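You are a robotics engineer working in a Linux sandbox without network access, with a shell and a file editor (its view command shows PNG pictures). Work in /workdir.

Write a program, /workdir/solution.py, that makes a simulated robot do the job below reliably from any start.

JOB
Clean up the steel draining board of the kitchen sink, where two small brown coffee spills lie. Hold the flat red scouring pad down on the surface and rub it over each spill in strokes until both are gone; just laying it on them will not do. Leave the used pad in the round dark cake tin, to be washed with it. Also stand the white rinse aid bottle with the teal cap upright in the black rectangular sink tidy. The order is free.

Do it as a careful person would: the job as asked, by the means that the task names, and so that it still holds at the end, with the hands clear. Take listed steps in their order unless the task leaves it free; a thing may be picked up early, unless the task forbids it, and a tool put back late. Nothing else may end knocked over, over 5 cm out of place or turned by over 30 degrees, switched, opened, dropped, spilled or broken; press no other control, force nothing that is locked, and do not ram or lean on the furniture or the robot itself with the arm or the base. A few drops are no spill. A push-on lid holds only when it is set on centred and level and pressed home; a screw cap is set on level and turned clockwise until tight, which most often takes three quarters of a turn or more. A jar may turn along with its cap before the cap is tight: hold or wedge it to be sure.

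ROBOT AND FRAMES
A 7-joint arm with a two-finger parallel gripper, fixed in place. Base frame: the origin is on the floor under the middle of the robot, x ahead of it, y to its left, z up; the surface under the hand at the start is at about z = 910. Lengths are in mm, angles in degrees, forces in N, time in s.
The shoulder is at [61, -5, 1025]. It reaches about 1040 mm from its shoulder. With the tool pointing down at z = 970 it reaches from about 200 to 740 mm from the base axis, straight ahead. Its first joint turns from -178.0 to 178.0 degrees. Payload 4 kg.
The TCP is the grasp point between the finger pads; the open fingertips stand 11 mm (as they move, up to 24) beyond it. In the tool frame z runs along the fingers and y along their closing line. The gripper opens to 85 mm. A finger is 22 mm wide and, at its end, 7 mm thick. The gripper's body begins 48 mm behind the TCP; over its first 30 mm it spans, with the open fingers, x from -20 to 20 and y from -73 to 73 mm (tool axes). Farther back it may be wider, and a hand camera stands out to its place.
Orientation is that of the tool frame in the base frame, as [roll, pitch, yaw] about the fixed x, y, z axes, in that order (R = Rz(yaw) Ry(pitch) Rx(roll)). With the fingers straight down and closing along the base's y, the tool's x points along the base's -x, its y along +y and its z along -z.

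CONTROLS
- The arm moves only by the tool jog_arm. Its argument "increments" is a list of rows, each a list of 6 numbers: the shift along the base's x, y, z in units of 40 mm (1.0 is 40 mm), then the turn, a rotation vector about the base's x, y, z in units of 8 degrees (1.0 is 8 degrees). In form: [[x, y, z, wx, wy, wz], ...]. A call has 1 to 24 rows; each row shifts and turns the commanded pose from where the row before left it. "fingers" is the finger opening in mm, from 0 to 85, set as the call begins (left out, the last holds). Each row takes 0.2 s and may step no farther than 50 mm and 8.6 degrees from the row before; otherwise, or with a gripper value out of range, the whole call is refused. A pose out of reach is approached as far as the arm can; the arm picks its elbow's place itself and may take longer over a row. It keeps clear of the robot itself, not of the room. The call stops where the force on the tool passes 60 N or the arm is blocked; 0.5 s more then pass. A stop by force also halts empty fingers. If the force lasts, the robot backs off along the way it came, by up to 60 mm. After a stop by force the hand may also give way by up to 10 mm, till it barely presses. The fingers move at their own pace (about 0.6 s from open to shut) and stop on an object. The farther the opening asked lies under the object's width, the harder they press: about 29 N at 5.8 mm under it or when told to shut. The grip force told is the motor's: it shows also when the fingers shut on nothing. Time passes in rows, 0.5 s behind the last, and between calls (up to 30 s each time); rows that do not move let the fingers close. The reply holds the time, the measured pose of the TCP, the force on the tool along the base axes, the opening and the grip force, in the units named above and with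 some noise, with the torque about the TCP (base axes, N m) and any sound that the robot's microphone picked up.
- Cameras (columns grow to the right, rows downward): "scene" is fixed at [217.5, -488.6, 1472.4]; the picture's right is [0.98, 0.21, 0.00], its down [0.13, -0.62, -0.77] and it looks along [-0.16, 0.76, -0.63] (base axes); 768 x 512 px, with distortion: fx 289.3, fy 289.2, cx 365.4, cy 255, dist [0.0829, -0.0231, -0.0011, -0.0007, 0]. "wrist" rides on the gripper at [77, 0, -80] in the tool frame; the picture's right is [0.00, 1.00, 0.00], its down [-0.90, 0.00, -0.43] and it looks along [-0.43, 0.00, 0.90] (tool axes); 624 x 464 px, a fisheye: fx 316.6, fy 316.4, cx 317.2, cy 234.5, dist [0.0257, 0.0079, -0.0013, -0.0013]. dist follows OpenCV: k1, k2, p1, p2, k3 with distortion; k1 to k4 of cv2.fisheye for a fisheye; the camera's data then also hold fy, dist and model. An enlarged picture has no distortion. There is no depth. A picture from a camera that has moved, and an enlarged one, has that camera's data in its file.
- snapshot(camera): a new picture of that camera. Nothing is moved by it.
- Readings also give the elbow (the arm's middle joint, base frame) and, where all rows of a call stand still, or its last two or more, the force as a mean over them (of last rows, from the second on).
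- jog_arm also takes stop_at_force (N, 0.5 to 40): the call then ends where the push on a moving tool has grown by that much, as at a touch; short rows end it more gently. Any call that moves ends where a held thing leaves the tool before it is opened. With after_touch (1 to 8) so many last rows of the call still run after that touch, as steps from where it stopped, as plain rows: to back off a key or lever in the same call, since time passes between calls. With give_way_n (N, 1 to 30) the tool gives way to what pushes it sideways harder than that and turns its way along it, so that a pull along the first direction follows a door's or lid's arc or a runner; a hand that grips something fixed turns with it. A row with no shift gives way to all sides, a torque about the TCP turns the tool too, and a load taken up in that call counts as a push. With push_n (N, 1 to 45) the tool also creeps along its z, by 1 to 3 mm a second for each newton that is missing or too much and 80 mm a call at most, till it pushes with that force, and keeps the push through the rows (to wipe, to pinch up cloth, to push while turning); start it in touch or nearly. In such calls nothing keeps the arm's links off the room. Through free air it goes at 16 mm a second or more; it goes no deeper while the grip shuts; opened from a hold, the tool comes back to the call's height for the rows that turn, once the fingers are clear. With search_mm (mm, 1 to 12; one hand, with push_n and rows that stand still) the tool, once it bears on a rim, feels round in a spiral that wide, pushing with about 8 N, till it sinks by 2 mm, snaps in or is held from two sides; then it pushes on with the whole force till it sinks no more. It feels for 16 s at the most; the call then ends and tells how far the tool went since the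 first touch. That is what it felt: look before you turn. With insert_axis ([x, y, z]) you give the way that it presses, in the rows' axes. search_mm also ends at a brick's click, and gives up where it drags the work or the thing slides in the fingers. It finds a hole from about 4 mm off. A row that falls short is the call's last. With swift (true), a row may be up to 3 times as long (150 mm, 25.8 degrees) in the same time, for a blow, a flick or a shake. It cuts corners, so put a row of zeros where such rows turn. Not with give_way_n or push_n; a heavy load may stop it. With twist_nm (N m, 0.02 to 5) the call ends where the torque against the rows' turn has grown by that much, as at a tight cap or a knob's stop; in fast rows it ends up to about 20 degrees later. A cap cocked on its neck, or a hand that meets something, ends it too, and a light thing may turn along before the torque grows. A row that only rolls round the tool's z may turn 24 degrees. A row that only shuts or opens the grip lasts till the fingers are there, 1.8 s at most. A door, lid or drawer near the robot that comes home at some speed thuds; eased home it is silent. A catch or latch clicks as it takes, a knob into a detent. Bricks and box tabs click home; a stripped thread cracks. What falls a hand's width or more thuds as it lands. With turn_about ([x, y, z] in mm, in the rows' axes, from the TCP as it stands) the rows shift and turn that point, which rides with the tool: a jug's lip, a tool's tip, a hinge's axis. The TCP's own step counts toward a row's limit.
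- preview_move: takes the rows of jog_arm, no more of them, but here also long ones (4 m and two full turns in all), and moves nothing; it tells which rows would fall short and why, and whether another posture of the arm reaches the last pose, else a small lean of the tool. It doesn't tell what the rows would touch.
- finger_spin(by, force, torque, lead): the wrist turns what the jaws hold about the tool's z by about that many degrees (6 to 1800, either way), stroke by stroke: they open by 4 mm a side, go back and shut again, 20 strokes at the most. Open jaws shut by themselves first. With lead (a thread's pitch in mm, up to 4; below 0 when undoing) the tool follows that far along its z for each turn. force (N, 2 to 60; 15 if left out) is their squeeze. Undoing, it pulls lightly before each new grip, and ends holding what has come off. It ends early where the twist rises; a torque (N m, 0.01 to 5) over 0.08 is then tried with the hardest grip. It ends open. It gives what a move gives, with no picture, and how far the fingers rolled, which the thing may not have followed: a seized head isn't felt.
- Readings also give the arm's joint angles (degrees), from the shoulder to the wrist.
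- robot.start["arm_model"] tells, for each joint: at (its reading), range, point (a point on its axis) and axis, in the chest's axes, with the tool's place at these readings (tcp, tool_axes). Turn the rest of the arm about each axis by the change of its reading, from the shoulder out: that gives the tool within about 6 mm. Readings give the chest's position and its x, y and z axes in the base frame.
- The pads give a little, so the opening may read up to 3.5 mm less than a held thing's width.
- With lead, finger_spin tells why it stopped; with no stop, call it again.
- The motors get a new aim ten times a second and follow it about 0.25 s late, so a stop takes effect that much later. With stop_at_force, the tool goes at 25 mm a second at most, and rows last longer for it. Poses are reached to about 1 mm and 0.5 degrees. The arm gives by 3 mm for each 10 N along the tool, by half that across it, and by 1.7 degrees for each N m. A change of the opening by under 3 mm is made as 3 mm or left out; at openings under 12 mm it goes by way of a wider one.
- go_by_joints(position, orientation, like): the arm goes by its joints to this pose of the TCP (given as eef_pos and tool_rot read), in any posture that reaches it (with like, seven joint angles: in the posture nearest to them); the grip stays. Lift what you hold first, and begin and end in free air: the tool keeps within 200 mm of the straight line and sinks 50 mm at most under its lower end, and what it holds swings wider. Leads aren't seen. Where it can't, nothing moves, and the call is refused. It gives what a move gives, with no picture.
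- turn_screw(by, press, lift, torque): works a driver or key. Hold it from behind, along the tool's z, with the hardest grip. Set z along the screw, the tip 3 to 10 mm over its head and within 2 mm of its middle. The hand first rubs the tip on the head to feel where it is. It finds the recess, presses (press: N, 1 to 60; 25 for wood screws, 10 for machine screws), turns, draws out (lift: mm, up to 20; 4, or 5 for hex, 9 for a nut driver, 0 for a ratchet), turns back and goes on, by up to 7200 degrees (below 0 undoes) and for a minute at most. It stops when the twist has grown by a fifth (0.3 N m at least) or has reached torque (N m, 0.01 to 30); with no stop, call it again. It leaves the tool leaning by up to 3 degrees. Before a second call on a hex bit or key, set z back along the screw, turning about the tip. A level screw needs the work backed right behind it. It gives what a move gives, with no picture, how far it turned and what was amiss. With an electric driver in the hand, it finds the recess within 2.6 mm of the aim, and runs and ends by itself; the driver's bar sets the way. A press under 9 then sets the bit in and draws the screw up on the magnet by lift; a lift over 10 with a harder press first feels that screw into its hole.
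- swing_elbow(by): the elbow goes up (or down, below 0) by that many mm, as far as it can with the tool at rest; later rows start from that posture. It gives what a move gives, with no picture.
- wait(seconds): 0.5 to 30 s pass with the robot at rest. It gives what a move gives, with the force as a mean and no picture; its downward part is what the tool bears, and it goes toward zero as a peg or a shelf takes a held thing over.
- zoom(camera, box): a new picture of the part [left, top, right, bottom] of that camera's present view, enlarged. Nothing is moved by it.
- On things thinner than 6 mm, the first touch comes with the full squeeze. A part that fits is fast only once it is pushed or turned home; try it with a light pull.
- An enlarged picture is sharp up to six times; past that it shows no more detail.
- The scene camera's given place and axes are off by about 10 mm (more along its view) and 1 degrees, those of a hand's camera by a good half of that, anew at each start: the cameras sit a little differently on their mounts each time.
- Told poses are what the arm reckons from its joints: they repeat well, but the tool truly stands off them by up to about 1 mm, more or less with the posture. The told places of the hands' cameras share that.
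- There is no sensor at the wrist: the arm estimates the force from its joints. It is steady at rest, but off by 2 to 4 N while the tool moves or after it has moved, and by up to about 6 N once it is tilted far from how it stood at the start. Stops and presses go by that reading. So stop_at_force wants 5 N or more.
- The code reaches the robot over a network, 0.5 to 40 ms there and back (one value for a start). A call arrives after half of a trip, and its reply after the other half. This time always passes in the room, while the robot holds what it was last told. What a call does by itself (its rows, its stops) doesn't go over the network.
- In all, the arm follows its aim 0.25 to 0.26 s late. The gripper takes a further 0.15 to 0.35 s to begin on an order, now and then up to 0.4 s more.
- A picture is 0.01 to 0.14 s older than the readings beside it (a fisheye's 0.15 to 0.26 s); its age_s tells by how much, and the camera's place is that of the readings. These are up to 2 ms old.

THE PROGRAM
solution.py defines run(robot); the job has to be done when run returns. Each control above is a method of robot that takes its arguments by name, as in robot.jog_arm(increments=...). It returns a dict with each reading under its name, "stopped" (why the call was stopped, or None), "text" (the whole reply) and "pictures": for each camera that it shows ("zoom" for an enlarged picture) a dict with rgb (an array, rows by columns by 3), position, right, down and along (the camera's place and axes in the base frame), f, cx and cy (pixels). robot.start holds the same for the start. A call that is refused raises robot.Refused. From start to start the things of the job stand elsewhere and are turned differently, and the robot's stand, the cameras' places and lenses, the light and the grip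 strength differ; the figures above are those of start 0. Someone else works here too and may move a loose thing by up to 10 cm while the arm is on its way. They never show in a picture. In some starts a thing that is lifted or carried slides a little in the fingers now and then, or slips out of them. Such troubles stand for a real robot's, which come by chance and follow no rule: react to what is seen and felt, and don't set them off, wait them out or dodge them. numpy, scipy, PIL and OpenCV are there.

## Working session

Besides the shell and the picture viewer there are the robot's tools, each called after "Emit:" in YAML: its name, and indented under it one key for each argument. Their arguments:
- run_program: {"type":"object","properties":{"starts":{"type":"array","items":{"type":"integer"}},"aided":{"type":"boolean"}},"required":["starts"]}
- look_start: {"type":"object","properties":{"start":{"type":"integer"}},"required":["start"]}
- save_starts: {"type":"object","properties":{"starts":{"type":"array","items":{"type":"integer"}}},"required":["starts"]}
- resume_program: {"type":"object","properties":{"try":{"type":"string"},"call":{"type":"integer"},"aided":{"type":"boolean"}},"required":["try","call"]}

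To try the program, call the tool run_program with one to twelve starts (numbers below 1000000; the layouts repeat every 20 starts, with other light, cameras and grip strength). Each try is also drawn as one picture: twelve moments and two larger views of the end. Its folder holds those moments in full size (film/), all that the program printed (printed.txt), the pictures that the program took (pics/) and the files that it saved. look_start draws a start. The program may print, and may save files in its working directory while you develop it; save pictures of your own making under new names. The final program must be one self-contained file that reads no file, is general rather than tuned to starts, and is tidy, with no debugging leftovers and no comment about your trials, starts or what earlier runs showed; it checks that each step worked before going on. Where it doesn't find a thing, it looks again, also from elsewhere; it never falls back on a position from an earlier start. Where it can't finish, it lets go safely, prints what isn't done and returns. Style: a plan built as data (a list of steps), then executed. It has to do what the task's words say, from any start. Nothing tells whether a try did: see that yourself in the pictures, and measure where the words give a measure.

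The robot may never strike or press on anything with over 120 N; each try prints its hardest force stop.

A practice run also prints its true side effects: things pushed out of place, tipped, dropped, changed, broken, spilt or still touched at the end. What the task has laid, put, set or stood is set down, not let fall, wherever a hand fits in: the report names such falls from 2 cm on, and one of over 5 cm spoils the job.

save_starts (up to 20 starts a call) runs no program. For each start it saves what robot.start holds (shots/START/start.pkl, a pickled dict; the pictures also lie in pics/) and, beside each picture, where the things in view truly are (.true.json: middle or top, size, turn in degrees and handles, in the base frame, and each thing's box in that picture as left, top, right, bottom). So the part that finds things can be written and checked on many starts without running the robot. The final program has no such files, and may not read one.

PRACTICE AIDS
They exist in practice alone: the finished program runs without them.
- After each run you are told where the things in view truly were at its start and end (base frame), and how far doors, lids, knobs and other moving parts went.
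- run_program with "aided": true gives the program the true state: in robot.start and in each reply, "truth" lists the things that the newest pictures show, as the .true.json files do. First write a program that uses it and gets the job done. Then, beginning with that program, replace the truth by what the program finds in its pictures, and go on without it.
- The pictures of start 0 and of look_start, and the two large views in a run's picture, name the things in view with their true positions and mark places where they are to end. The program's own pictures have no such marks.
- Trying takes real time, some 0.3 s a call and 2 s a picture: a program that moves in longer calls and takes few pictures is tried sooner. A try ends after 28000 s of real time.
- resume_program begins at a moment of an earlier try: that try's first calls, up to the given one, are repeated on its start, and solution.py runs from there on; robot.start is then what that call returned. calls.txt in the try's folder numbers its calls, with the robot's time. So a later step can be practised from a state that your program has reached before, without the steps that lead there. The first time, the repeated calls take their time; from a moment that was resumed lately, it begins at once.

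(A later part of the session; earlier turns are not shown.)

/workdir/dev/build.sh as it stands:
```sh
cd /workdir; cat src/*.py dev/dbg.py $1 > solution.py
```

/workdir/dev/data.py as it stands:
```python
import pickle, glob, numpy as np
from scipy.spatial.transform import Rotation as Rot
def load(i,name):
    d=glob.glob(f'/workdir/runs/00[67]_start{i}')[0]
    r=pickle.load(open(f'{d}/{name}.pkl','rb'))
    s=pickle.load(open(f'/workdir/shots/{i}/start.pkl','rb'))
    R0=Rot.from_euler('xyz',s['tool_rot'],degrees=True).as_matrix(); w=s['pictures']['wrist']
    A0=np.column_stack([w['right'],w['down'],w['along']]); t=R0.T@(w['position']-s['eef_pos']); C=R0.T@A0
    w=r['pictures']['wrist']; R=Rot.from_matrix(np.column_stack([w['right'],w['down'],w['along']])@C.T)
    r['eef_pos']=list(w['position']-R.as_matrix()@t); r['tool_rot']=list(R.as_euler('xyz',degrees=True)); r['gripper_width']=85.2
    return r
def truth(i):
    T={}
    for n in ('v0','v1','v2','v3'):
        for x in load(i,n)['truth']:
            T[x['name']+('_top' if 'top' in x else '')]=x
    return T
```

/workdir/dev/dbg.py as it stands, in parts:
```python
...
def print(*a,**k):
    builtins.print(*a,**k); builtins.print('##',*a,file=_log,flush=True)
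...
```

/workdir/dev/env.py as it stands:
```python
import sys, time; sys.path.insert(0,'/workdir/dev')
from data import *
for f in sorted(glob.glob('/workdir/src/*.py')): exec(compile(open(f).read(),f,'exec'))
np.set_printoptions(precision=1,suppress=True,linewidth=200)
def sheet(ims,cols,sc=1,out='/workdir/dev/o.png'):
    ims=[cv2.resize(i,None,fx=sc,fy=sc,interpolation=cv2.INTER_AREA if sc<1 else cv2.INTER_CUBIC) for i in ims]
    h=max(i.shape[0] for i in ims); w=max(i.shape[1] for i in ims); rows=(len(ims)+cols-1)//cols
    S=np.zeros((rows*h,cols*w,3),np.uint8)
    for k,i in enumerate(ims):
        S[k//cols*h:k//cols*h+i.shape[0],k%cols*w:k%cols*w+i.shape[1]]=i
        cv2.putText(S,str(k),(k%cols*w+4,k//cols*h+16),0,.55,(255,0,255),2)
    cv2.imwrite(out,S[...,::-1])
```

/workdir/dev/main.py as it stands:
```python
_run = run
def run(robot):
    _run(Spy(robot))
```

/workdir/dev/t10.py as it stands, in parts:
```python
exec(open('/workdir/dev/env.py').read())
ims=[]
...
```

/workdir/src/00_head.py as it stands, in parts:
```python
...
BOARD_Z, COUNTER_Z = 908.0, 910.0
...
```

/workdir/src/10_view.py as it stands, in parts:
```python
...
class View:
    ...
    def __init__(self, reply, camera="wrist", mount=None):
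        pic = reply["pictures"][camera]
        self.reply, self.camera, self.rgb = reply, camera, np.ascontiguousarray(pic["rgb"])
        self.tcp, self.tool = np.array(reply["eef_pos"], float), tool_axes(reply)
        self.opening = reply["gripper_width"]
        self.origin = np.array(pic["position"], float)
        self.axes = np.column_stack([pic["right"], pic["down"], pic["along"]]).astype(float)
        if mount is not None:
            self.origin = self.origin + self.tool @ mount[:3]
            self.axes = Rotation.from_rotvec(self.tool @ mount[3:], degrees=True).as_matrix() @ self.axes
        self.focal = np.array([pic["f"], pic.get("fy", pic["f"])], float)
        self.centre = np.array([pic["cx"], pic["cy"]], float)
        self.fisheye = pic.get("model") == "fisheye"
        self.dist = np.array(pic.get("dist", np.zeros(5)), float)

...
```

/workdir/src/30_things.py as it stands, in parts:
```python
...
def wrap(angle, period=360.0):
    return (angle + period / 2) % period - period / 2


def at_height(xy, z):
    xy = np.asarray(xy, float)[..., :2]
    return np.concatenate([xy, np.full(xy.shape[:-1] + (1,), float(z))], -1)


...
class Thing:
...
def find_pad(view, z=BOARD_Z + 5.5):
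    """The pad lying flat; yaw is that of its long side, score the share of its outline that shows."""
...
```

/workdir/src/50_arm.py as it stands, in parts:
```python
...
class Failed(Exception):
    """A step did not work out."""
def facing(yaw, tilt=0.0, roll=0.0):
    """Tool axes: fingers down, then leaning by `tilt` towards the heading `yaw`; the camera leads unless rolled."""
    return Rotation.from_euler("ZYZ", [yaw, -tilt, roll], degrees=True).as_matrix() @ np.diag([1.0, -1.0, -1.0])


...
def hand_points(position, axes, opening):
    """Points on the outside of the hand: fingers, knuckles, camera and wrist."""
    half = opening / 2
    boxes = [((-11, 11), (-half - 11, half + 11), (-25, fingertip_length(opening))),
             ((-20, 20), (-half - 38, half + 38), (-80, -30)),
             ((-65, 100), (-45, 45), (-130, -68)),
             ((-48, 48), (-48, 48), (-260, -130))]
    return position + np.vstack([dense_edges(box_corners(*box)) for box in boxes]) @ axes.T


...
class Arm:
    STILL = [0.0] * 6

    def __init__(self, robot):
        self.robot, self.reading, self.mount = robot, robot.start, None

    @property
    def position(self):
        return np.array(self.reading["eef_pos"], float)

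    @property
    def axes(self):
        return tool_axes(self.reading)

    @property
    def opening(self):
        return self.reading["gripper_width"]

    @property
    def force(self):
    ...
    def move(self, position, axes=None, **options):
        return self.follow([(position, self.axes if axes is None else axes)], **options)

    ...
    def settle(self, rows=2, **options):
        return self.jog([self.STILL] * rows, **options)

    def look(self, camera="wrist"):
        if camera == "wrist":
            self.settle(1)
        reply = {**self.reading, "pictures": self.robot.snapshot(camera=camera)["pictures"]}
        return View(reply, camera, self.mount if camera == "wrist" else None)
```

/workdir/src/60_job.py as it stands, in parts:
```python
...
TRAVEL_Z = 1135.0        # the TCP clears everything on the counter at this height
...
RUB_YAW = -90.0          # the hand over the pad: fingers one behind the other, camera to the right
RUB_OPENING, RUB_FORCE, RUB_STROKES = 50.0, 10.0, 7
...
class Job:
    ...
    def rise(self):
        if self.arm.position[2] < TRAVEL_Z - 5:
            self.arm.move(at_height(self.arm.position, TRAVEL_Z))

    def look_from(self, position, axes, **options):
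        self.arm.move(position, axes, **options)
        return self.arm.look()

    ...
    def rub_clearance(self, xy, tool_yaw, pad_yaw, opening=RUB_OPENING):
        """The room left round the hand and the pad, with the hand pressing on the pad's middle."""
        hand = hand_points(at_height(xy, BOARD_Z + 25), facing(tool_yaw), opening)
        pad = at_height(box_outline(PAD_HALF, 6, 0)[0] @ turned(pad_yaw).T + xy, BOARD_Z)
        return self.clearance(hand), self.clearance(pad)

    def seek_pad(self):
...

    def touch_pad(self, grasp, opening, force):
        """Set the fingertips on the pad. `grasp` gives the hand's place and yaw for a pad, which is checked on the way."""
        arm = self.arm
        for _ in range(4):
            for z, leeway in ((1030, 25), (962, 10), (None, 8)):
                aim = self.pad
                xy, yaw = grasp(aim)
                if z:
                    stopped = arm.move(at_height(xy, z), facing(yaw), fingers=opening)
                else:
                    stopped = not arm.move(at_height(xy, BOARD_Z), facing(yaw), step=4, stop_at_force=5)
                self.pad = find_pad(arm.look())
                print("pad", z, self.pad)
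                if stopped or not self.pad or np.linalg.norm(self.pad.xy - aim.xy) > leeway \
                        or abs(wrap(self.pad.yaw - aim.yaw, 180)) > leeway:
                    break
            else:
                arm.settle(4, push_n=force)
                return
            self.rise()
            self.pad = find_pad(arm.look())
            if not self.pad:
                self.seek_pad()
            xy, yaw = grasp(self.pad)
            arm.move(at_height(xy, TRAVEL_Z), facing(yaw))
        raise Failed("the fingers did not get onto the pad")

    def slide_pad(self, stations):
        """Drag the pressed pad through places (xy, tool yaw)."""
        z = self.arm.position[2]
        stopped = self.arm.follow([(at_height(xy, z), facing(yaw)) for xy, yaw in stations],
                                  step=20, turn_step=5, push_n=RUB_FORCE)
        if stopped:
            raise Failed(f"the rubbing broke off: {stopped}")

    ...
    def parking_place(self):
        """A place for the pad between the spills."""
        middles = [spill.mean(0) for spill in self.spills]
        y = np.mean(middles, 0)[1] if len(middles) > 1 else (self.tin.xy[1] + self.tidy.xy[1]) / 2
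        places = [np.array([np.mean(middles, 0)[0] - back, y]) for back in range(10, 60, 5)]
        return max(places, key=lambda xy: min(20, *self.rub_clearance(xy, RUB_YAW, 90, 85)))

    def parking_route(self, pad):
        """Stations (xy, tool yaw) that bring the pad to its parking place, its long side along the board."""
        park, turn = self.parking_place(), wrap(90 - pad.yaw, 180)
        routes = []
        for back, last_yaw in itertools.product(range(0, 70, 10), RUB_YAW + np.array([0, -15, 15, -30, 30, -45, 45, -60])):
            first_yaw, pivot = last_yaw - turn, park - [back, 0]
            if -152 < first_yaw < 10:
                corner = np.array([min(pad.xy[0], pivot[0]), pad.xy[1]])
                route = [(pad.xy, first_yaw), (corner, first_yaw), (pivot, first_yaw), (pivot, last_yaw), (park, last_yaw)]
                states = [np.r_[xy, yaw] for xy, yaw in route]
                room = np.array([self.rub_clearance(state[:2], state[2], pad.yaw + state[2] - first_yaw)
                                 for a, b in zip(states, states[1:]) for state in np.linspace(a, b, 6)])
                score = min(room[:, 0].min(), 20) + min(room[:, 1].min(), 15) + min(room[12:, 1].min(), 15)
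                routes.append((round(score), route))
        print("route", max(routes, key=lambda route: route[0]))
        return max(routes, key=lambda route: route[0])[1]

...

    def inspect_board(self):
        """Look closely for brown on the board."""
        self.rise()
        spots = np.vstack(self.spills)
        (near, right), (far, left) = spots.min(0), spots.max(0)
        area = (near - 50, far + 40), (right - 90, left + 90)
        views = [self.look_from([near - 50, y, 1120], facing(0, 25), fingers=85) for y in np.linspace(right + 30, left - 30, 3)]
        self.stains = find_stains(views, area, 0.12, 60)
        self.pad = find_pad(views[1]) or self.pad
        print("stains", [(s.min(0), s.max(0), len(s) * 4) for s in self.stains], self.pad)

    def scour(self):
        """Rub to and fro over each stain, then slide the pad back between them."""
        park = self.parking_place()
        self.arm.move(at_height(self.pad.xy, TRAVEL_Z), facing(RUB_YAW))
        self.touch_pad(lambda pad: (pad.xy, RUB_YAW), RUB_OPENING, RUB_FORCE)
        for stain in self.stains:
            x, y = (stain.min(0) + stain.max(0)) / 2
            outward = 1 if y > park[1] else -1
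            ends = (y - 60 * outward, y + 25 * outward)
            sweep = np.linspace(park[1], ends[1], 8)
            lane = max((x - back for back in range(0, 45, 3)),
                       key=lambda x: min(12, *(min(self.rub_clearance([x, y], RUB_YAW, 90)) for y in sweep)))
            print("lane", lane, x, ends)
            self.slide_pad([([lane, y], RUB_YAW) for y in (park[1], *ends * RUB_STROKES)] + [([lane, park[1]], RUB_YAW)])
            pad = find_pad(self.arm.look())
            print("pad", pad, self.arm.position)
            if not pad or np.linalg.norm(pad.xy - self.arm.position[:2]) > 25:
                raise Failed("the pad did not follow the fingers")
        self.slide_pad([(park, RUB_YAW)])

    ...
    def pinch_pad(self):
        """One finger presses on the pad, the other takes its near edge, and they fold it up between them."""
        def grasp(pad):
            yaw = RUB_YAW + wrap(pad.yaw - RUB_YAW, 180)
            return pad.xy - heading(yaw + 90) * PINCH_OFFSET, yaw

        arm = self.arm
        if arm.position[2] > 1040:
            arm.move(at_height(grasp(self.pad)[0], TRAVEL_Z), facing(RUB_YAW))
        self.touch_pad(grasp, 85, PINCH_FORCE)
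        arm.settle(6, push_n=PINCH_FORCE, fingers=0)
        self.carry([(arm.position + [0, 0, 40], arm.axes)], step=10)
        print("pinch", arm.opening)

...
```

View /workdir/dev/o.png

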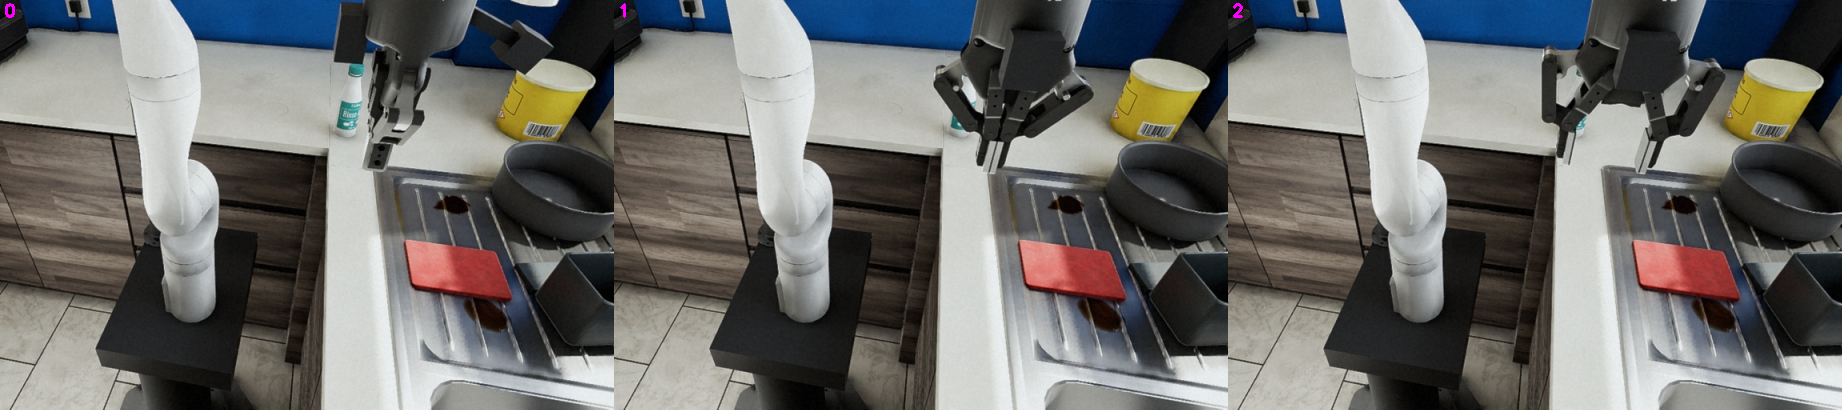

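```bash
cd /workdir; python3 - <<'E'
p='src/50_arm.py'; s=open(p).read()
s=s.replace('''             ((-20, 20), (-half - 38, half + 38), (-80, -30)),
             ((-65, 100), (-45, 45), (-130, -68)),
             ((-48, 48), (-48, 48), (-260, -130))]''','''             ((-20, 20), (-half / 2 - 55, half / 2 + 55), (-85, -35)),
             ((-65, 100), (-24, 24), (-130, -68)),
             ((-42, 42), (-42, 42), (-260, -85))]''')
s=s.replace('''    @property
    def opening(self):''','''    @property
    def yaw(self):
        return float(np.degrees(np.arctan2(self.axes[1, 0], self.axes[0, 0])))

    @property
    def opening(self):''')
open(p,'w').write(s)
p='src/60_job.py'; s=open(p).read()
a=s.index("    def parking_route"); b=s.index("    def inspect_board")
s=s[:a]+'''    def parking_route(self, pad, first_yaws):
        """The roomiest stations (xy, tool yaw) that bring the pad to its parking place, long side along the board."""
        park, least_turn = self.parking_place(), wrap(90 - pad.yaw, 180)
        routes = []
        for first_yaw, turn, back in itertools.product(first_yaws, least_turn + np.array([0, -180, 180]), range(0, 70, 10)):
            last_yaw, pivot = first_yaw + turn, park - [back, 0]
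            if abs(turn) > 125 or not -155 < last_yaw < 20:
                continue
            corner = np.array([min(pad.xy[0], pivot[0]), pad.xy[1]])
            route = [(pad.xy, first_yaw), (corner, first_yaw), (pivot, first_yaw), (pivot, last_yaw), (park, last_yaw)]
            states = [np.r_[xy, yaw] for xy, yaw in route]
            hand, edge = np.array([self.rub_clearance(state[:2], state[2], pad.yaw + state[2] - first_yaw)
                                   for a, b in zip(states, states[1:]) for state in np.linspace(a, b, 6)]).T
            room = min(hand.min(), 20) + min(edge.min(), 15) + min(edge[12:].min(), 18)
            effort = back + abs(turn) + (abs(first_yaw - RUB_YAW) + abs(last_yaw - RUB_YAW)) / 2
            routes.append((room - effort / 50, route))
        if not routes:
            raise Failed("the wrist cannot turn the pad from here")
        print("route", max(routes, key=lambda route: route[0]))
        return max(routes, key=lambda route: route[0])[1]

    def park_pad(self):
        """Slide the pad between the spills and turn it along the board, unless it lies so already."""
        arm = self.arm
        for _ in range(3):
            if np.linalg.norm(self.pad.xy - self.parking_place()) < 15 and abs(wrap(self.pad.yaw - 90, 180)) < 12:
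                return
            self.touch_pad(lambda pad: self.parking_route(pad, range(-135, -20, 22))[0], RUB_OPENING, RUB_FORCE)
            self.slide_pad(self.parking_route(Thing(arm.position[:2], self.pad.yaw), [arm.yaw])[1:])
            self.pad = find_pad(self.look_from(at_height(arm.position, 1030), arm.axes))
            if not self.pad:
                self.seek_pad()
        raise Failed("the pad did not follow the fingers")

'''+s[b:]
a=s.index("    def touch_pad"); b=s.index("    def slide_pad")
s=s[:a]+'''    def touch_pad(self, grasp, opening, force):
        """Set the fingertips on the pad, checking its place on the way; `grasp` gives the hand's xy and yaw for it."""
        arm = self.arm
        for _ in range(4):
            xy, yaw = grasp(self.pad)
            if arm.position[2] > 1040 or np.linalg.norm(arm.position[:2] - xy) > 40 or abs(arm.yaw - yaw) > 15:
                self.rise()
                arm.move(at_height(xy, TRAVEL_Z), facing(yaw), fingers=opening)
            for z, leeway in ((1030, 25), (962, 10), (None, 8)):
                aim = self.pad
                if z:
                    blocked = arm.move(at_height(xy, z), facing(yaw), fingers=opening)
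                else:
                    blocked = not arm.move(at_height(xy, BOARD_Z), facing(yaw), step=4, stop_at_force=5)
                self.pad = find_pad(arm.look())
                print("pad", z, self.pad)
                if blocked or not self.pad:
                    break
                shift, turn = self.pad.xy - aim.xy, wrap(self.pad.yaw - aim.yaw, 180)
                if np.linalg.norm(shift) > leeway or abs(turn) > leeway:
                    break
                xy, yaw = xy + shift, yaw + turn
            else:
                arm.settle(4, push_n=force)
                return
            self.rise()
            self.pad = find_pad(arm.look())
            if not self.pad:
                self.seek_pad()
        raise Failed("the fingers did not get onto the pad")

'''+s[b:]
s=s.replace('''        self.arm.move(at_height(self.pad.xy, TRAVEL_Z), facing(RUB_YAW))
        self.touch_pad(lambda pad: (pad.xy, RUB_YAW), RUB_OPENING, RUB_FORCE)
''','''        self.touch_pad(lambda pad: (pad.xy, RUB_YAW + wrap(pad.yaw - RUB_YAW, 180)), RUB_OPENING, RUB_FORCE)
''')
s=s.replace('''        if arm.position[2] > 1040:
            arm.move(at_height(grasp(self.pad)[0], TRAVEL_Z), facing(RUB_YAW))
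        self.touch_pad(grasp, 85''','''        self.touch_pad(grasp, 85''')
open(p,'w').write(s)
E
sh dev/build.sh dev/main.py
```

```text
(no output)
```

Emit:
run_program:
  starts: [0]
  aided: true

```text
start 0: the program ran to its end; ended at 204 s after 158 calls; force stops 0; side effects: none; picture: runs/011_start0/film.png
truly, at the start (base frame, mm): rinse aid bottle middle [334.0, 423.0, 994.0], turned 33.0 degrees; scouring pad middle [508.0, 30.0, 913.0], turned 180.0 degrees; cake tin top [722.0, 239.0, 915.0], turned 180.0 degrees; lid middle [334.0, 423.0, 1073.0], turned 33.0 degrees; cake tin middle [722.0, 238.0, 949.0], turned 180.0 degrees; sink tidy middle [695.0, 2.0, 958.0], turned 102.0 degrees
truly, at the end (base frame, mm): rinse aid bottle middle [697.0, -24.0, 996.0], turned -27.0 degrees; scouring pad middle [732.0, 243.0, 920.0]; cake tin top [722.0, 239.0, 915.0], turned 180.0 degrees; lid middle [697.0, -24.0, 1075.0], turned -27.0 degrees; cake tin middle [722.0, 238.0, 949.0], turned 180.0 degrees; sink tidy middle [695.0, 2.0, 958.0], turned 102.0 degrees; soap dispenser pump middle [862.0, -80.0, 1071.0], slid to -0.0 (shut 0.0, open 13.0)
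truly, parts that move: soap dispenser pump slides from 0 (shut) to 13 (open) mm: -0 at the start, -0 to -0 on the way, -0 at the end; kitchen sink tap spout turns from 0 (shut) to 60 (open) degrees: 0 at the start, 0 to 0 on the way, 0 at the end; kitchen window catch turns from 0 (shut) to 90 (open) degrees: 0 at the start, 0 to 0 on the way, 0 at the end
fixtures <724.6,240.8 yaw 1 s 0.92> <699.3,-27.4 yaw 103 s 1.23>
bottle 130 <335.3,423.4 yaw 0 s 0.00>
bottle 50 <335.1,423.6 yaw 0 s 0.00>
bottle 0 <335.1,423.6 yaw 0 s 0.00>
caps [array([ 4.9,  0.3, -3.2])]
caps [array([ 5.2, -0.2, -3.8])]
caps []
fixtures <724.2,240.2 yaw 4 s 1.06> <698.4,-25.0 yaw -79 s 0.97>
caps [array([ 9. , -0. , -8.6])]
foot 911.9000000000001 stopped in row 12: the force on the tool changed by as much as was asked; the commanded pose now lies on the row's line, as far along as the tool got
fixtures None None
bottle <698.3,-25.0 yaw 0 s 0.00>
fixtures <724.3,240.5 yaw -1 s 0.74> <697.0,-26.7 yaw 103 s 0.94>
spills [(array([506., 177.]), array([568., 227.])), (array([512., -77.]), array([566., -29.]))] <508.8,28.7 yaw 0 s 1.00>
route (np.float64(49.69050102037907), [(array([508.8,  28.7]), -47), (array([500.2,  28.7]), -47), (array([500.2,  74.9]), -47), (array([500.2,  74.9]), np.float64(-137.3166326540312)), (array([530.2,  74.9]), np.float64(-137.3166326540312))])
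pad 1030 <507.0,29.4 yaw 0 s 0.95>
pad 962 <507.6,29.2 yaw 0 s 0.80>
pad None <507.5,29.2 yaw 0 s 0.55>
route (np.float64(49.69088002230408), [(array([508.6,  29.5]), -47.1), (array([500.2,  29.5]), -47.1), (array([500.2,  74.9]), -47.1), (array([500.2,  74.9]), np.float64(-137.4039992565308)), (array([530.2,  74.9]), np.float64(-137.4039992565308))])
stains [(array([510., -79.]), array([568., -23.]), 2612), (array([504., 177.]), array([566., 227.]), 2500)] <531.0,67.0 yaw 89 s 1.00>
pad 1030 <529.2,68.0 yaw 90 s 0.90>
pad 962 <529.4,67.2 yaw 90 s 0.55>
pad None <529.7,67.6 yaw 90 s 0.55>
lane 533.0 539.0 (np.float64(8.953854123792809), np.float64(-76.04614587620719))
pad <531.6,72.1 yaw 90 s 0.47> [533.7  71.5 933.8]
lane 535.0 535.0 (np.float64(141.9538541237928), np.float64(226.9538541237928))
pad <531.2,86.4 yaw 90 s 0.55> [533.9  83.4 933.6]
stains [] <528.8,73.4 yaw 89 s 1.00>
pad 1030 <527.1,75.2 yaw 89 s 1.00>
pad 962 <527.0,74.4 yaw 89 s 0.72>
pad None <527.9,74.7 yaw 90 s 0.55>
pinch 6.0
tin <722.0,243.1 yaw 2 s 0.94>
The job is done.
```

View /workdir/runs/011_start0/film.png

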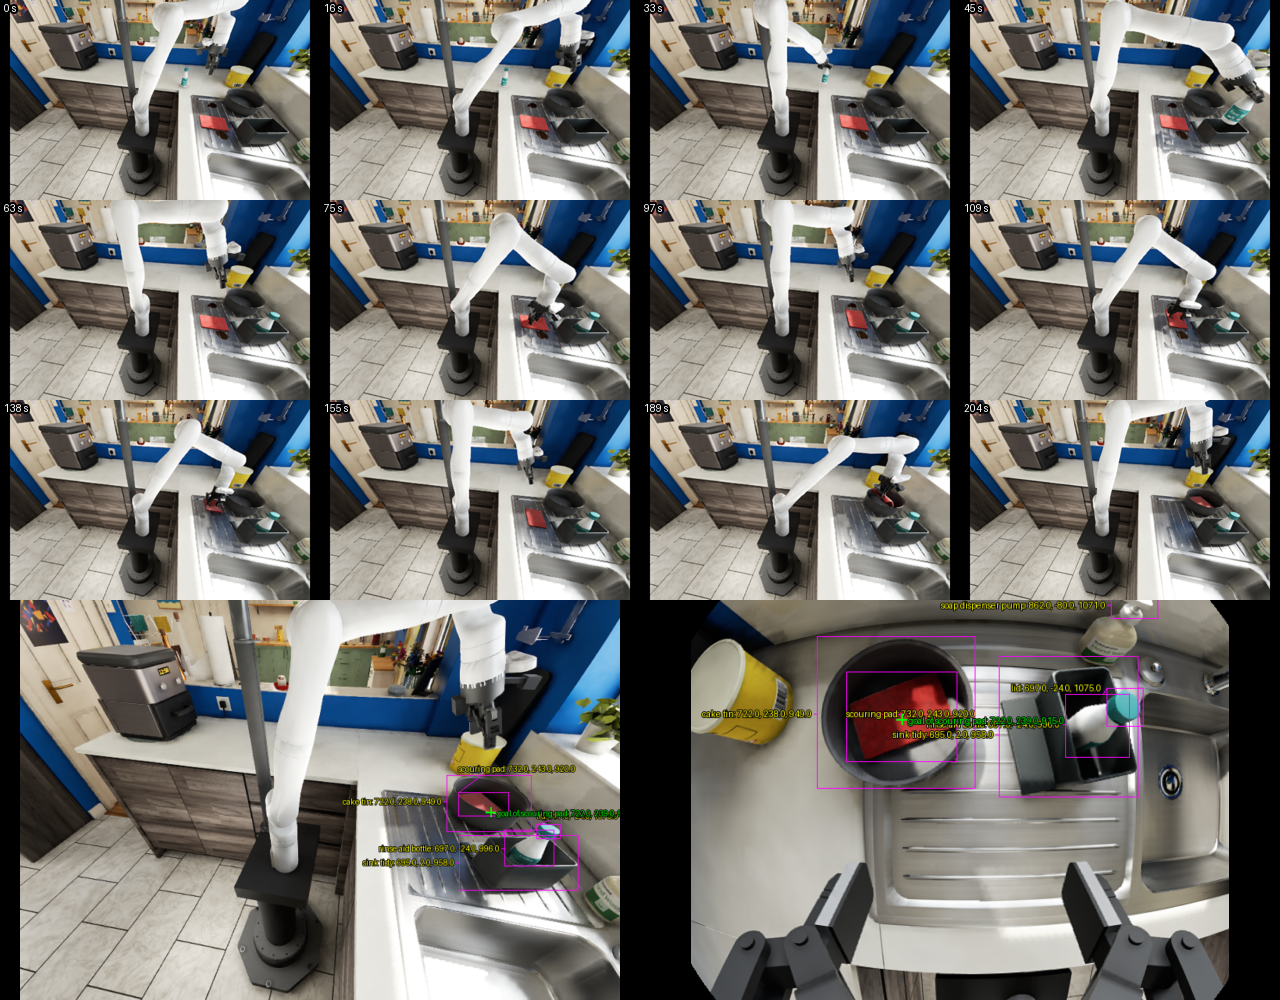

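```bash
cd /workdir; grep -v '^##' runs/011_start0/log.txt | cut -c1-215 | sed -n '12,50p;128,160p'
```

```text
12 jog 10 {'fingers': 85} t 20.4 p [329.2, 330.1, 1201.0] r [180, -48, 52] F [-1.4, 0.8, -1.1] w 85.2 0.1 q [11, -18, -23, 109, -28, 42, 28]  
13 jog 1  t 21.1 p [330.0, 330.1, 1200.9] r [-180, -48, 52] F [-1.2, 0.5, -0.9] w 85.2 0.0 q [11, -18, -23, 109, -28, 42, 28]  
14 snap [('rinse aid', [334.0, 423.0, 994.0], 33.0, 0), ('scouring ', [508.0, 30.0, 913.0], 180.0, 0)]
15 jog 3  t 22.4 p [335.3, 424.2, 1191.2] r [180, -50, 57] F [-2.2, -0.2, -2.9] w 85.2 0.1 q [7, -6, -42, 104, -15, 31, 14]  
16 jog 1  t 23.1 p [335.4, 423.8, 1190.8] r [180, -50, 57] F [-1.9, -0.1, -3.3] w 85.2 0.1 q [7, -6, -42, 104, -15, 31, 14]  
17 snap [('rinse aid', [334.0, 423.0, 994.0], 33.0, 0), ('scouring ', [508.0, 30.0, 913.0], 180.0, 0)]
18 jog 3  t 24.4 p [334.9, 423.2, 1112.8] r [180, -50, 57] F [-1.4, 0.5, -0.7] w 85.2 0.1 q [7, -1, -47, 116, -9, 14, 9]  
19 jog 1  t 25.1 p [334.7, 423.4, 1112.7] r [180, -50, 57] F [-1.4, 0.3, -0.8] w 85.2 0.2 q [7, -1, -47, 116, -9, 15, 9]  
20 snap [('rinse aid', [334.0, 423.0, 994.0], 33.0, 0), ('scouring ', [508.0, 30.0, 913.0], 180.0, 0)]
21 jog 2 {'stop_at_force': 8} t 27.8 p [335.3, 423.4, 1061.7] r [180, -50, 57] F [-2.3, 0.7, -2.1] w 85.2 0.1 q [24, 3, -33, 123, 23, 4, -22]  
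22 jog 1  t 28.5 p [335.5, 423.6, 1061.8] r [180, -50, 57] F [-2.3, 0.5, -2.3] w 85.2 0.1 q [24, 3, -33, 123, 23, 4, -22]  
23 snap [('rinse aid', [334.0, 423.0, 994.0], 33.0, 0), ('scouring ', [508.0, 30.0, 913.0], 180.0, 0), ('cake tin', [722.0, 238.0, 949.0], 180.0, 2)]
24 jog 5 {'fingers': 0} t 31.3 p [335.5, 423.5, 1061.8] r [180, -50, 57] F [-2.3, 0.8, -2.5] w 30.4 28.2 q [24, 3, -33, 123, 23, 4, -22]  
25 jog 1  t 32.0 p [335.5, 423.5, 1061.8] r [180, -50, 57] F [-2.4, 0.9, -2.5] w 30.4 29.3 q [24, 3, -33, 123, 23, 4, -22]  
26 snap [('rinse aid', [334.0, 423.0, 994.0], 33.0, 0), ('scouring ', [508.0, 30.0, 913.0], 180.0, 0), ('cake tin', [722.0, 238.0, 949.0], 180.0, 2)]
27 jog 4  t 33.4 p [336.0, 423.0, 1094.5] r [180, -50, 57] F [-3.7, 1.9, -6.1] w 30.4 28.7 q [9, 0, -46, 118, -4, 11, 4]  
28 jog 1  t 34.1 p [336.1, 423.0, 1094.3] r [180, -50, 57] F [-3.8, 1.8, -6.3] w 30.4 29.0 q [9, 0, -46, 118, -3, 11, 4]  
29 snap [('rinse aid', [335.0, 422.0, 1026.0], 33.0, 0), ('scouring ', [508.0, 30.0, 913.0], 180.0, 0)]
30 jog 24  t 39.8 p [537.9, -27.6, 1093.2] r [-180, -50, -3] F [-2.6, 2.7, -2.9] w 30.4 28.5 q [-16, -4, -11, 123, -10, 11, 11]  
31 jog 1  t 40.5 p [538.0, -27.8, 1093.6] r [-180, -50, -3] F [-1.6, 2.4, -3.4] w 30.4 28.9 q [-16, -4, -11, 123, -10, 11, 10]  
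32 snap [('rinse aid', [537.0, -27.0, 1026.0], -28.0, 1), ('scouring ', [508.0, 30.0, 913.0], 180.0, 0), ('sink tidy', [695.0, 2.0, 958.0], 102.0, 0), ('cake tin', [722.0, 238.0, 949.0], 180.0, 2)]
33 jog 4  t 42.0 p [538.5, -26.8, 1190.8] r [180, -50, -3] F [-2.9, 1.7, -4.5] w 30.4 28.8 q [-18, -9, -12, 108, -5, 31, 5]  
34 jog 1  t 42.8 p [538.6, -26.6, 1190.3] r [180, -50, -3] F [-2.7, 1.7, -4.6] w 30.4 28.4 q [-18, -9, -12, 108, -5, 30, 5]  
35 snap [('rinse aid', [537.0, -26.0, 1122.0], -28.0, 0), ('scouring ', [508.0, 30.0, 913.0], 180.0, 0), ('sink tidy', [695.0, 2.0, 958.0], 102.0, 0), ('cake tin', [722.0, 238.0, 949.0], 180.0, 2)]
36 jog 7  t 45.2 p [698.1, -24.7, 1189.1] r [-179, -50, -2] F [-1.8, 1.5, -3.6] w 30.4 28.7 q [-14, 13, -14, 85, 7, 31, -5]  
37 jog 1  t 45.9 p [697.8, -25.7, 1189.9] r [-179, -50, -3] F [-1.4, 2.0, -3.7] w 30.4 29.0 q [-14, 13, -15, 85, 6, 31, -5]  
38 snap [('rinse aid', [697.0, -25.0, 1122.0], -27.0, 1), ('scouring ', [508.0, 30.0, 913.0], 180.0, 0), ('sink tidy', [695.0, 2.0, 958.0], 102.0, 0), ('cake tin', [722.0, 238.0, 949.0], 180.0, 2)]
39 jog 3 {'stop_at_force': 7} t 50.5 p [698.3, -25.0, 1089.1] r [180, -50, -2] F [-1.2, 2.9, -2.3] w 30.4 28.6 q [-9, 17, -9, 99, 12, 13, -10]  
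40 jog 13 {'stop_at_force': 5} t 53.4 p [699.0, -25.2, 1063.9] r [180, -50, -2] F [-1.7, 1.0, -0.4] w 30.4 29.1 q [-7, 18, -6, 102, 13, 9, -12] stopped in row 12: the force on the tool changed by as much  
41 jog 1  t 54.1 p [698.3, -25.3, 1063.8] r [180, -50, -2] F [-1.6, 1.4, -1.0] w 30.4 28.9 q [-6, 18, -5, 102, 13, 9, -13]  
42 snap [('rinse aid', [697.0, -24.0, 996.0], -27.0, 0), ('scouring ', [508.0, 30.0, 913.0], 180.0, 0), ('sink tidy', [695.0, 2.0, 958.0], 102.0, 0), ('cake tin', [722.0, 238.0, 949.0], 180.0, 2)]
43 jog 4 {'fingers': 70} t 56.4 p [698.3, -25.3, 1063.8] r [180, -50, -2] F [-1.9, 1.1, -0.9] w 70.8 0.1 q [-6, 18, -5, 102, 13, 9, -13]  
44 jog 5  t 57.9 p [698.5, -24.9, 1153.3] r [180, -50, -2] F [-0.9, 2.5, -0.8] w 70.8 0.1 q [-11, 14, -11, 91, 9, 25, -7]  
45 jog 1  t 58.6 p [698.5, -24.8, 1153.2] r [180, -50, -2] F [-1.3, 2.2, -0.5] w 70.8 0.1 q [-11, 14, -11, 91, 9, 24, -7]  
46 snap [('rinse aid', [697.0, -24.0, 996.0], -27.0, 0), ('scouring ', [508.0, 30.0, 913.0], 180.0, 0), ('sink tidy', [695.0, 2.0, 958.0], 102.0, 0), ('cake tin', [722.0, 238.0, 949.0], 180.0, 2)]
47 jog 7 {'fingers': 85} t 60.6 p [470.1, -45.7, 1170.5] r [-180, -25, 0] F [-0.9, 2.8, -0.9] w 85.2 0.1 q [-21, -4, -10, 93, -6, 66, 12]  
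48 jog 1  t 61.3 p [470.0, -44.7, 1170.6] r [-180, -25, 0] F [-0.6, 0.9, -0.2] w 85.2 0.1 q [-21, -3, -11, 92, -5, 67, 11]  
49 snap [('rinse aid', [697.0, -24.0, 996.0], -27.0, 0), ('scouring ', [508.0, 30.0, 913.0], 180.0, 0), ('sink tidy', [695.0, 2.0, 958.0], 102.0, 0), ('cake tin', [722.0, 238.0, 949.0], 180.0, 2)]
50 jog 4 {'fingers': 85} t 62.6 p [470.6, 77.7, 1170.3] r [-180, -25, 0] F [0.6, 0.4, -1.8] w 85.2 0.0 q [-11, -3, -24, 91, 4, 66, -14]  
128 jog 14 {'stop_at_force': 5} t 169.9 p [510.6, 75.8, 922.8] r [-180, 0, -91] F [-1.0, 0.1, 2.4] w 85.6 0.0 q [17, 26, 12, 96, -6, 57, -94] stopped in row 13: the force on the tool changed by as much  
129 jog 1  t 170.6 p [510.2, 75.7, 922.8] r [-180, 0, -91] F [-1.1, 0.3, 2.2] w 85.2 0.6 q [17, 26, 12, 96, -6, 57, -94]  
130 snap [('rinse aid', [697.0, -24.0, 996.0], -27.0, 0), ('scouring ', [530.0, 75.0, 913.0], [[577.0, 1.0, 909.0], [581.0, 145.0, 910.0], [483.0, 150.0, 916.0], [479.0, 2.0, 916.0]], None), ('sink tidy', [695.0, 2.
131 jog 4 {'push_n': 12.0} t 172.1 p [512.4, 75.9, 919.9] r [-179, 0, -91] F [2.1, 0.7, 9.6] w 86.4 1.9 q [17, 26, 12, 96, -6, 56, -94]  
132 jog 6 {'push_n': 12.0, 'fingers': 0} t 177.8 p [515.9, 75.3, 935.8] r [-178, 0, -91] F [6.7, 1.3, 12.3] w 6.4 17.5 q [17, 25, 12, 94, -6, 58, -94]  
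133 jog 4  t 179.1 p [509.8, 76.0, 966.9] r [-180, 0, -91] F [1.0, 0.5, -2.6] w 6.0 15.5 q [18, 23, 12, 91, -5, 64, -95]  
134 jog 4  t 180.4 p [509.8, 75.7, 1020.6] r [-180, 0, -91] F [-0.4, 1.0, -1.7] w 6.0 15.1 q [18, 21, 13, 85, -4, 73, -96]  
135 jog 1  t 181.1 p [509.5, 75.5, 1020.0] r [-180, 0, -91] F [-0.4, 1.0, -1.5] w 6.0 15.4 q [18, 21, 13, 85, -4, 73, -96]  
136 snap [('rinse aid', [697.0, -24.0, 996.0], -27.0, 0), ('scouring ', [514.0, 74.0, 990.0], [[536.0, 0.0, 956.0], [540.0, 145.0, 949.0], [481.0, 141.0, 1012.0], [476.0, 11.0, 1014.0]], None), ('sink tidy', [695.0,
137 jog 8  t 183.4 p [523.2, 167.6, 1099.6] r [-168, 0, -70] F [-1.2, 2.1, -1.9] w 6.0 15.7 q [24, 15, 7, 79, -2, 73, -87]  
138 jog 1  t 184.1 p [523.1, 167.6, 1099.7] r [-168, 0, -70] F [-1.1, 2.4, -1.9] w 6.0 15.6 q [24, 15, 7, 79, -2, 73, -87]  
139 snap [('rinse aid', [697.0, -24.0, 996.0], -27.0, 0), ('scouring ', [534.0, 171.0, 1072.0], [[518.0, 95.0, 1089.0], [588.0, 113.0, 1042.0], [539.0, 249.0, 1038.0], [475.0, 219.0, 1087.0]], None), ('cake tin', [7
140 jog 8  t 186.3 p [699.2, 234.7, 1099.6] r [-165, 0, -70] F [0.8, 1.9, -0.4] w 5.6 15.2 q [22, 44, 8, 31, -6, 89, -88]  
141 jog 1  t 187.0 p [698.8, 234.7, 1099.5] r [-165, 0, -70] F [1.4, 2.2, -0.4] w 5.6 15.6 q [22, 44, 8, 31, -6, 89, -88]  
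142 snap [('rinse aid', [697.0, -24.0, 996.0], -27.0, 0), ('scouring ', [711.0, 238.0, 1073.0], [[694.0, 162.0, 1087.0], [767.0, 181.0, 1045.0], [721.0, 317.0, 1042.0], [653.0, 289.0, 1087.0]], None), ('cake tin', [
143 jog 6  t 188.7 p [698.7, 234.5, 1010.1] r [-168, 0, -70] F [0.4, 2.2, 1.2] w 5.6 15.7 q [22, 45, 7, 45, -6, 76, -87]  
144 jog 1  t 189.4 p [698.5, 234.9, 1010.8] r [-168, 0, -70] F [0.5, 2.2, 1.2] w 5.6 15.7 q [22, 45, 7, 45, -6, 76, -87]  
145 snap [('rinse aid', [697.0, -24.0, 996.0], -27.0, 0), ('scouring ', [709.0, 238.0, 983.0], [[693.0, 163.0, 999.0], [764.0, 180.0, 953.0], [717.0, 316.0, 950.0], [652.0, 289.0, 999.0]], None), ('cake tin', [722.0
146 jog 2 {'stop_at_force': 8} t 192.7 p [698.5, 234.5, 944.8] r [-168, 0, -70] F [-1.6, 0.5, 3.7] w 5.6 15.2 q [23, 46, 7, 55, -6, 65, -86]  
147 jog 1  t 193.4 p [698.6, 234.5, 945.0] r [-168, 0, -70] F [-1.6, 0.7, 3.7] w 5.6 15.3 q [23, 46, 7, 55, -6, 65, -86]  
148 snap [('rinse aid', [697.0, -24.0, 996.0], -27.0, 0), ('scouring ', [712.0, 238.0, 927.0], [[683.0, 165.0, 927.0], [774.0, 181.0, 921.0], [732.0, 321.0, 919.0], [647.0, 283.0, 927.0]], None), ('cake tin', [722.0
149 jog 4 {'fingers': 40} t 195.1 p [698.5, 234.7, 944.0] r [-168, 0, -70] F [0.3, 0.6, -0.7] w 40.0 0.0 q [23, 47, 7, 54, -6, 66, -86]  
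150 jog 1  t 195.8 p [698.5, 234.7, 943.9] r [-168, 0, -70] F [0.2, 0.6, -0.8] w 40.0 0.0 q [23, 47, 7, 54, -6, 66, -86]  
151 snap [('rinse aid', [697.0, -24.0, 996.0], -27.0, 0), ('scouring ', [732.0, 243.0, 920.0], [[711.0, 157.0, 920.0], [803.0, 190.0, 922.0], [752.0, 329.0, 920.0], [661.0, 296.0, 918.0]], None), ('cake tin', [722.0
152 jog 14  t 199.1 p [698.8, 234.0, 1134.1] r [-161, 0, -70] F [1.4, 0.8, -1.5] w 40.0 0.1 q [22, 41, 8, 33, -6, 87, -87]  
153 jog 10 {'fingers': 85} t 201.6 p [631.3, 244.0, 1171.1] r [-180, -30, 0] F [-0.4, 0.1, 0.8] w 85.2 0.1 q [30, 23, 1, 61, 14, 69, -31]  
154 jog 1  t 202.3 p [631.2, 243.7, 1171.1] r [-180, -30, 0] F [-0.5, 0.3, 0.3] w 85.2 0.0 q [30, 23, 1, 61, 14, 69, -31]  
155 snap [('rinse aid', [697.0, -24.0, 996.0], -27.0, 0), ('scouring ', [732.0, 243.0, 920.0], [[711.0, 157.0, 920.0], [803.0, 190.0, 922.0], [752.0, 329.0, 920.0], [661.0, 296.0, 918.0]], None), ('cake tin', [722.0
156 jog 4 {'fingers': 85} t 203.8 p [560.4, 139.8, 1219.5] r [-180, -25, 0] F [-0.1, 1.7, -0.7] w 85.2 0.0 q [21, 11, 1, 66, 8, 77, -20]  
157 jog 1  t 204.5 p [560.4, 139.7, 1219.5] r [-180, -25, 0] F [-0.4, 1.8, -1.3] w 85.2 0.0 q [21, 11, 1, 66, 8, 78, -20]  
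158 snap [('rinse aid', [697.0, -24.0, 996.0], -27.0, 0), ('scouring ', [732.0, 243.0, 920.0], [[711.0, 157.0, 920.0], [803.0, 190.0, 922.0], [752.0, 329.0, 920.0], [661.0, 296.0, 918.0]], None), ('cake tin', [722.0
```

```bash
cd /workdir; ls -l --time-style=full-iso runs/011_start0/view004.pkl runs/011_start0/view158.pkl runs/011_start0/film.png; cat > dev/v.py <<'E'
import sys,glob,pickle
exec(open('/workdir/dev/env.py').read())
d=glob.glob('/workdir/runs/'+sys.argv[1]+'*')[0] if not sys.argv[1].count('start') else '/workdir/runs/'+sys.argv[1]
cols,sc=int(sys.argv[2]),float(sys.argv[3])
ims=[]
for n in sys.argv[4:]:
    r=pickle.load(open(f'{d}/view{int(n):03d}.pkl','rb')); im=list(r['pictures'].values())[0]['rgb'].copy()
    cv2.putText(im,n,(40,30),0,.9,(255,255,0),2); ims.append(im)
sheet(ims,cols,sc)
E
python3 dev/v.py 011_start0 4 0.7 23 26 32 35 38 42 46 130 136 145 148 151
```

```text
-rw-r--r-- 1 agent agent 1776791 1970-01-01 00:00:00.000000000 +0000 runs/011_start0/film.png
-rw-r--r-- 1 agent agent  871396 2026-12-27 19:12:59.879758835 +0000 runs/011_start0/view158.pklls: cannot access 'runs/011_start0/view004.pkl': No such file or directory
```

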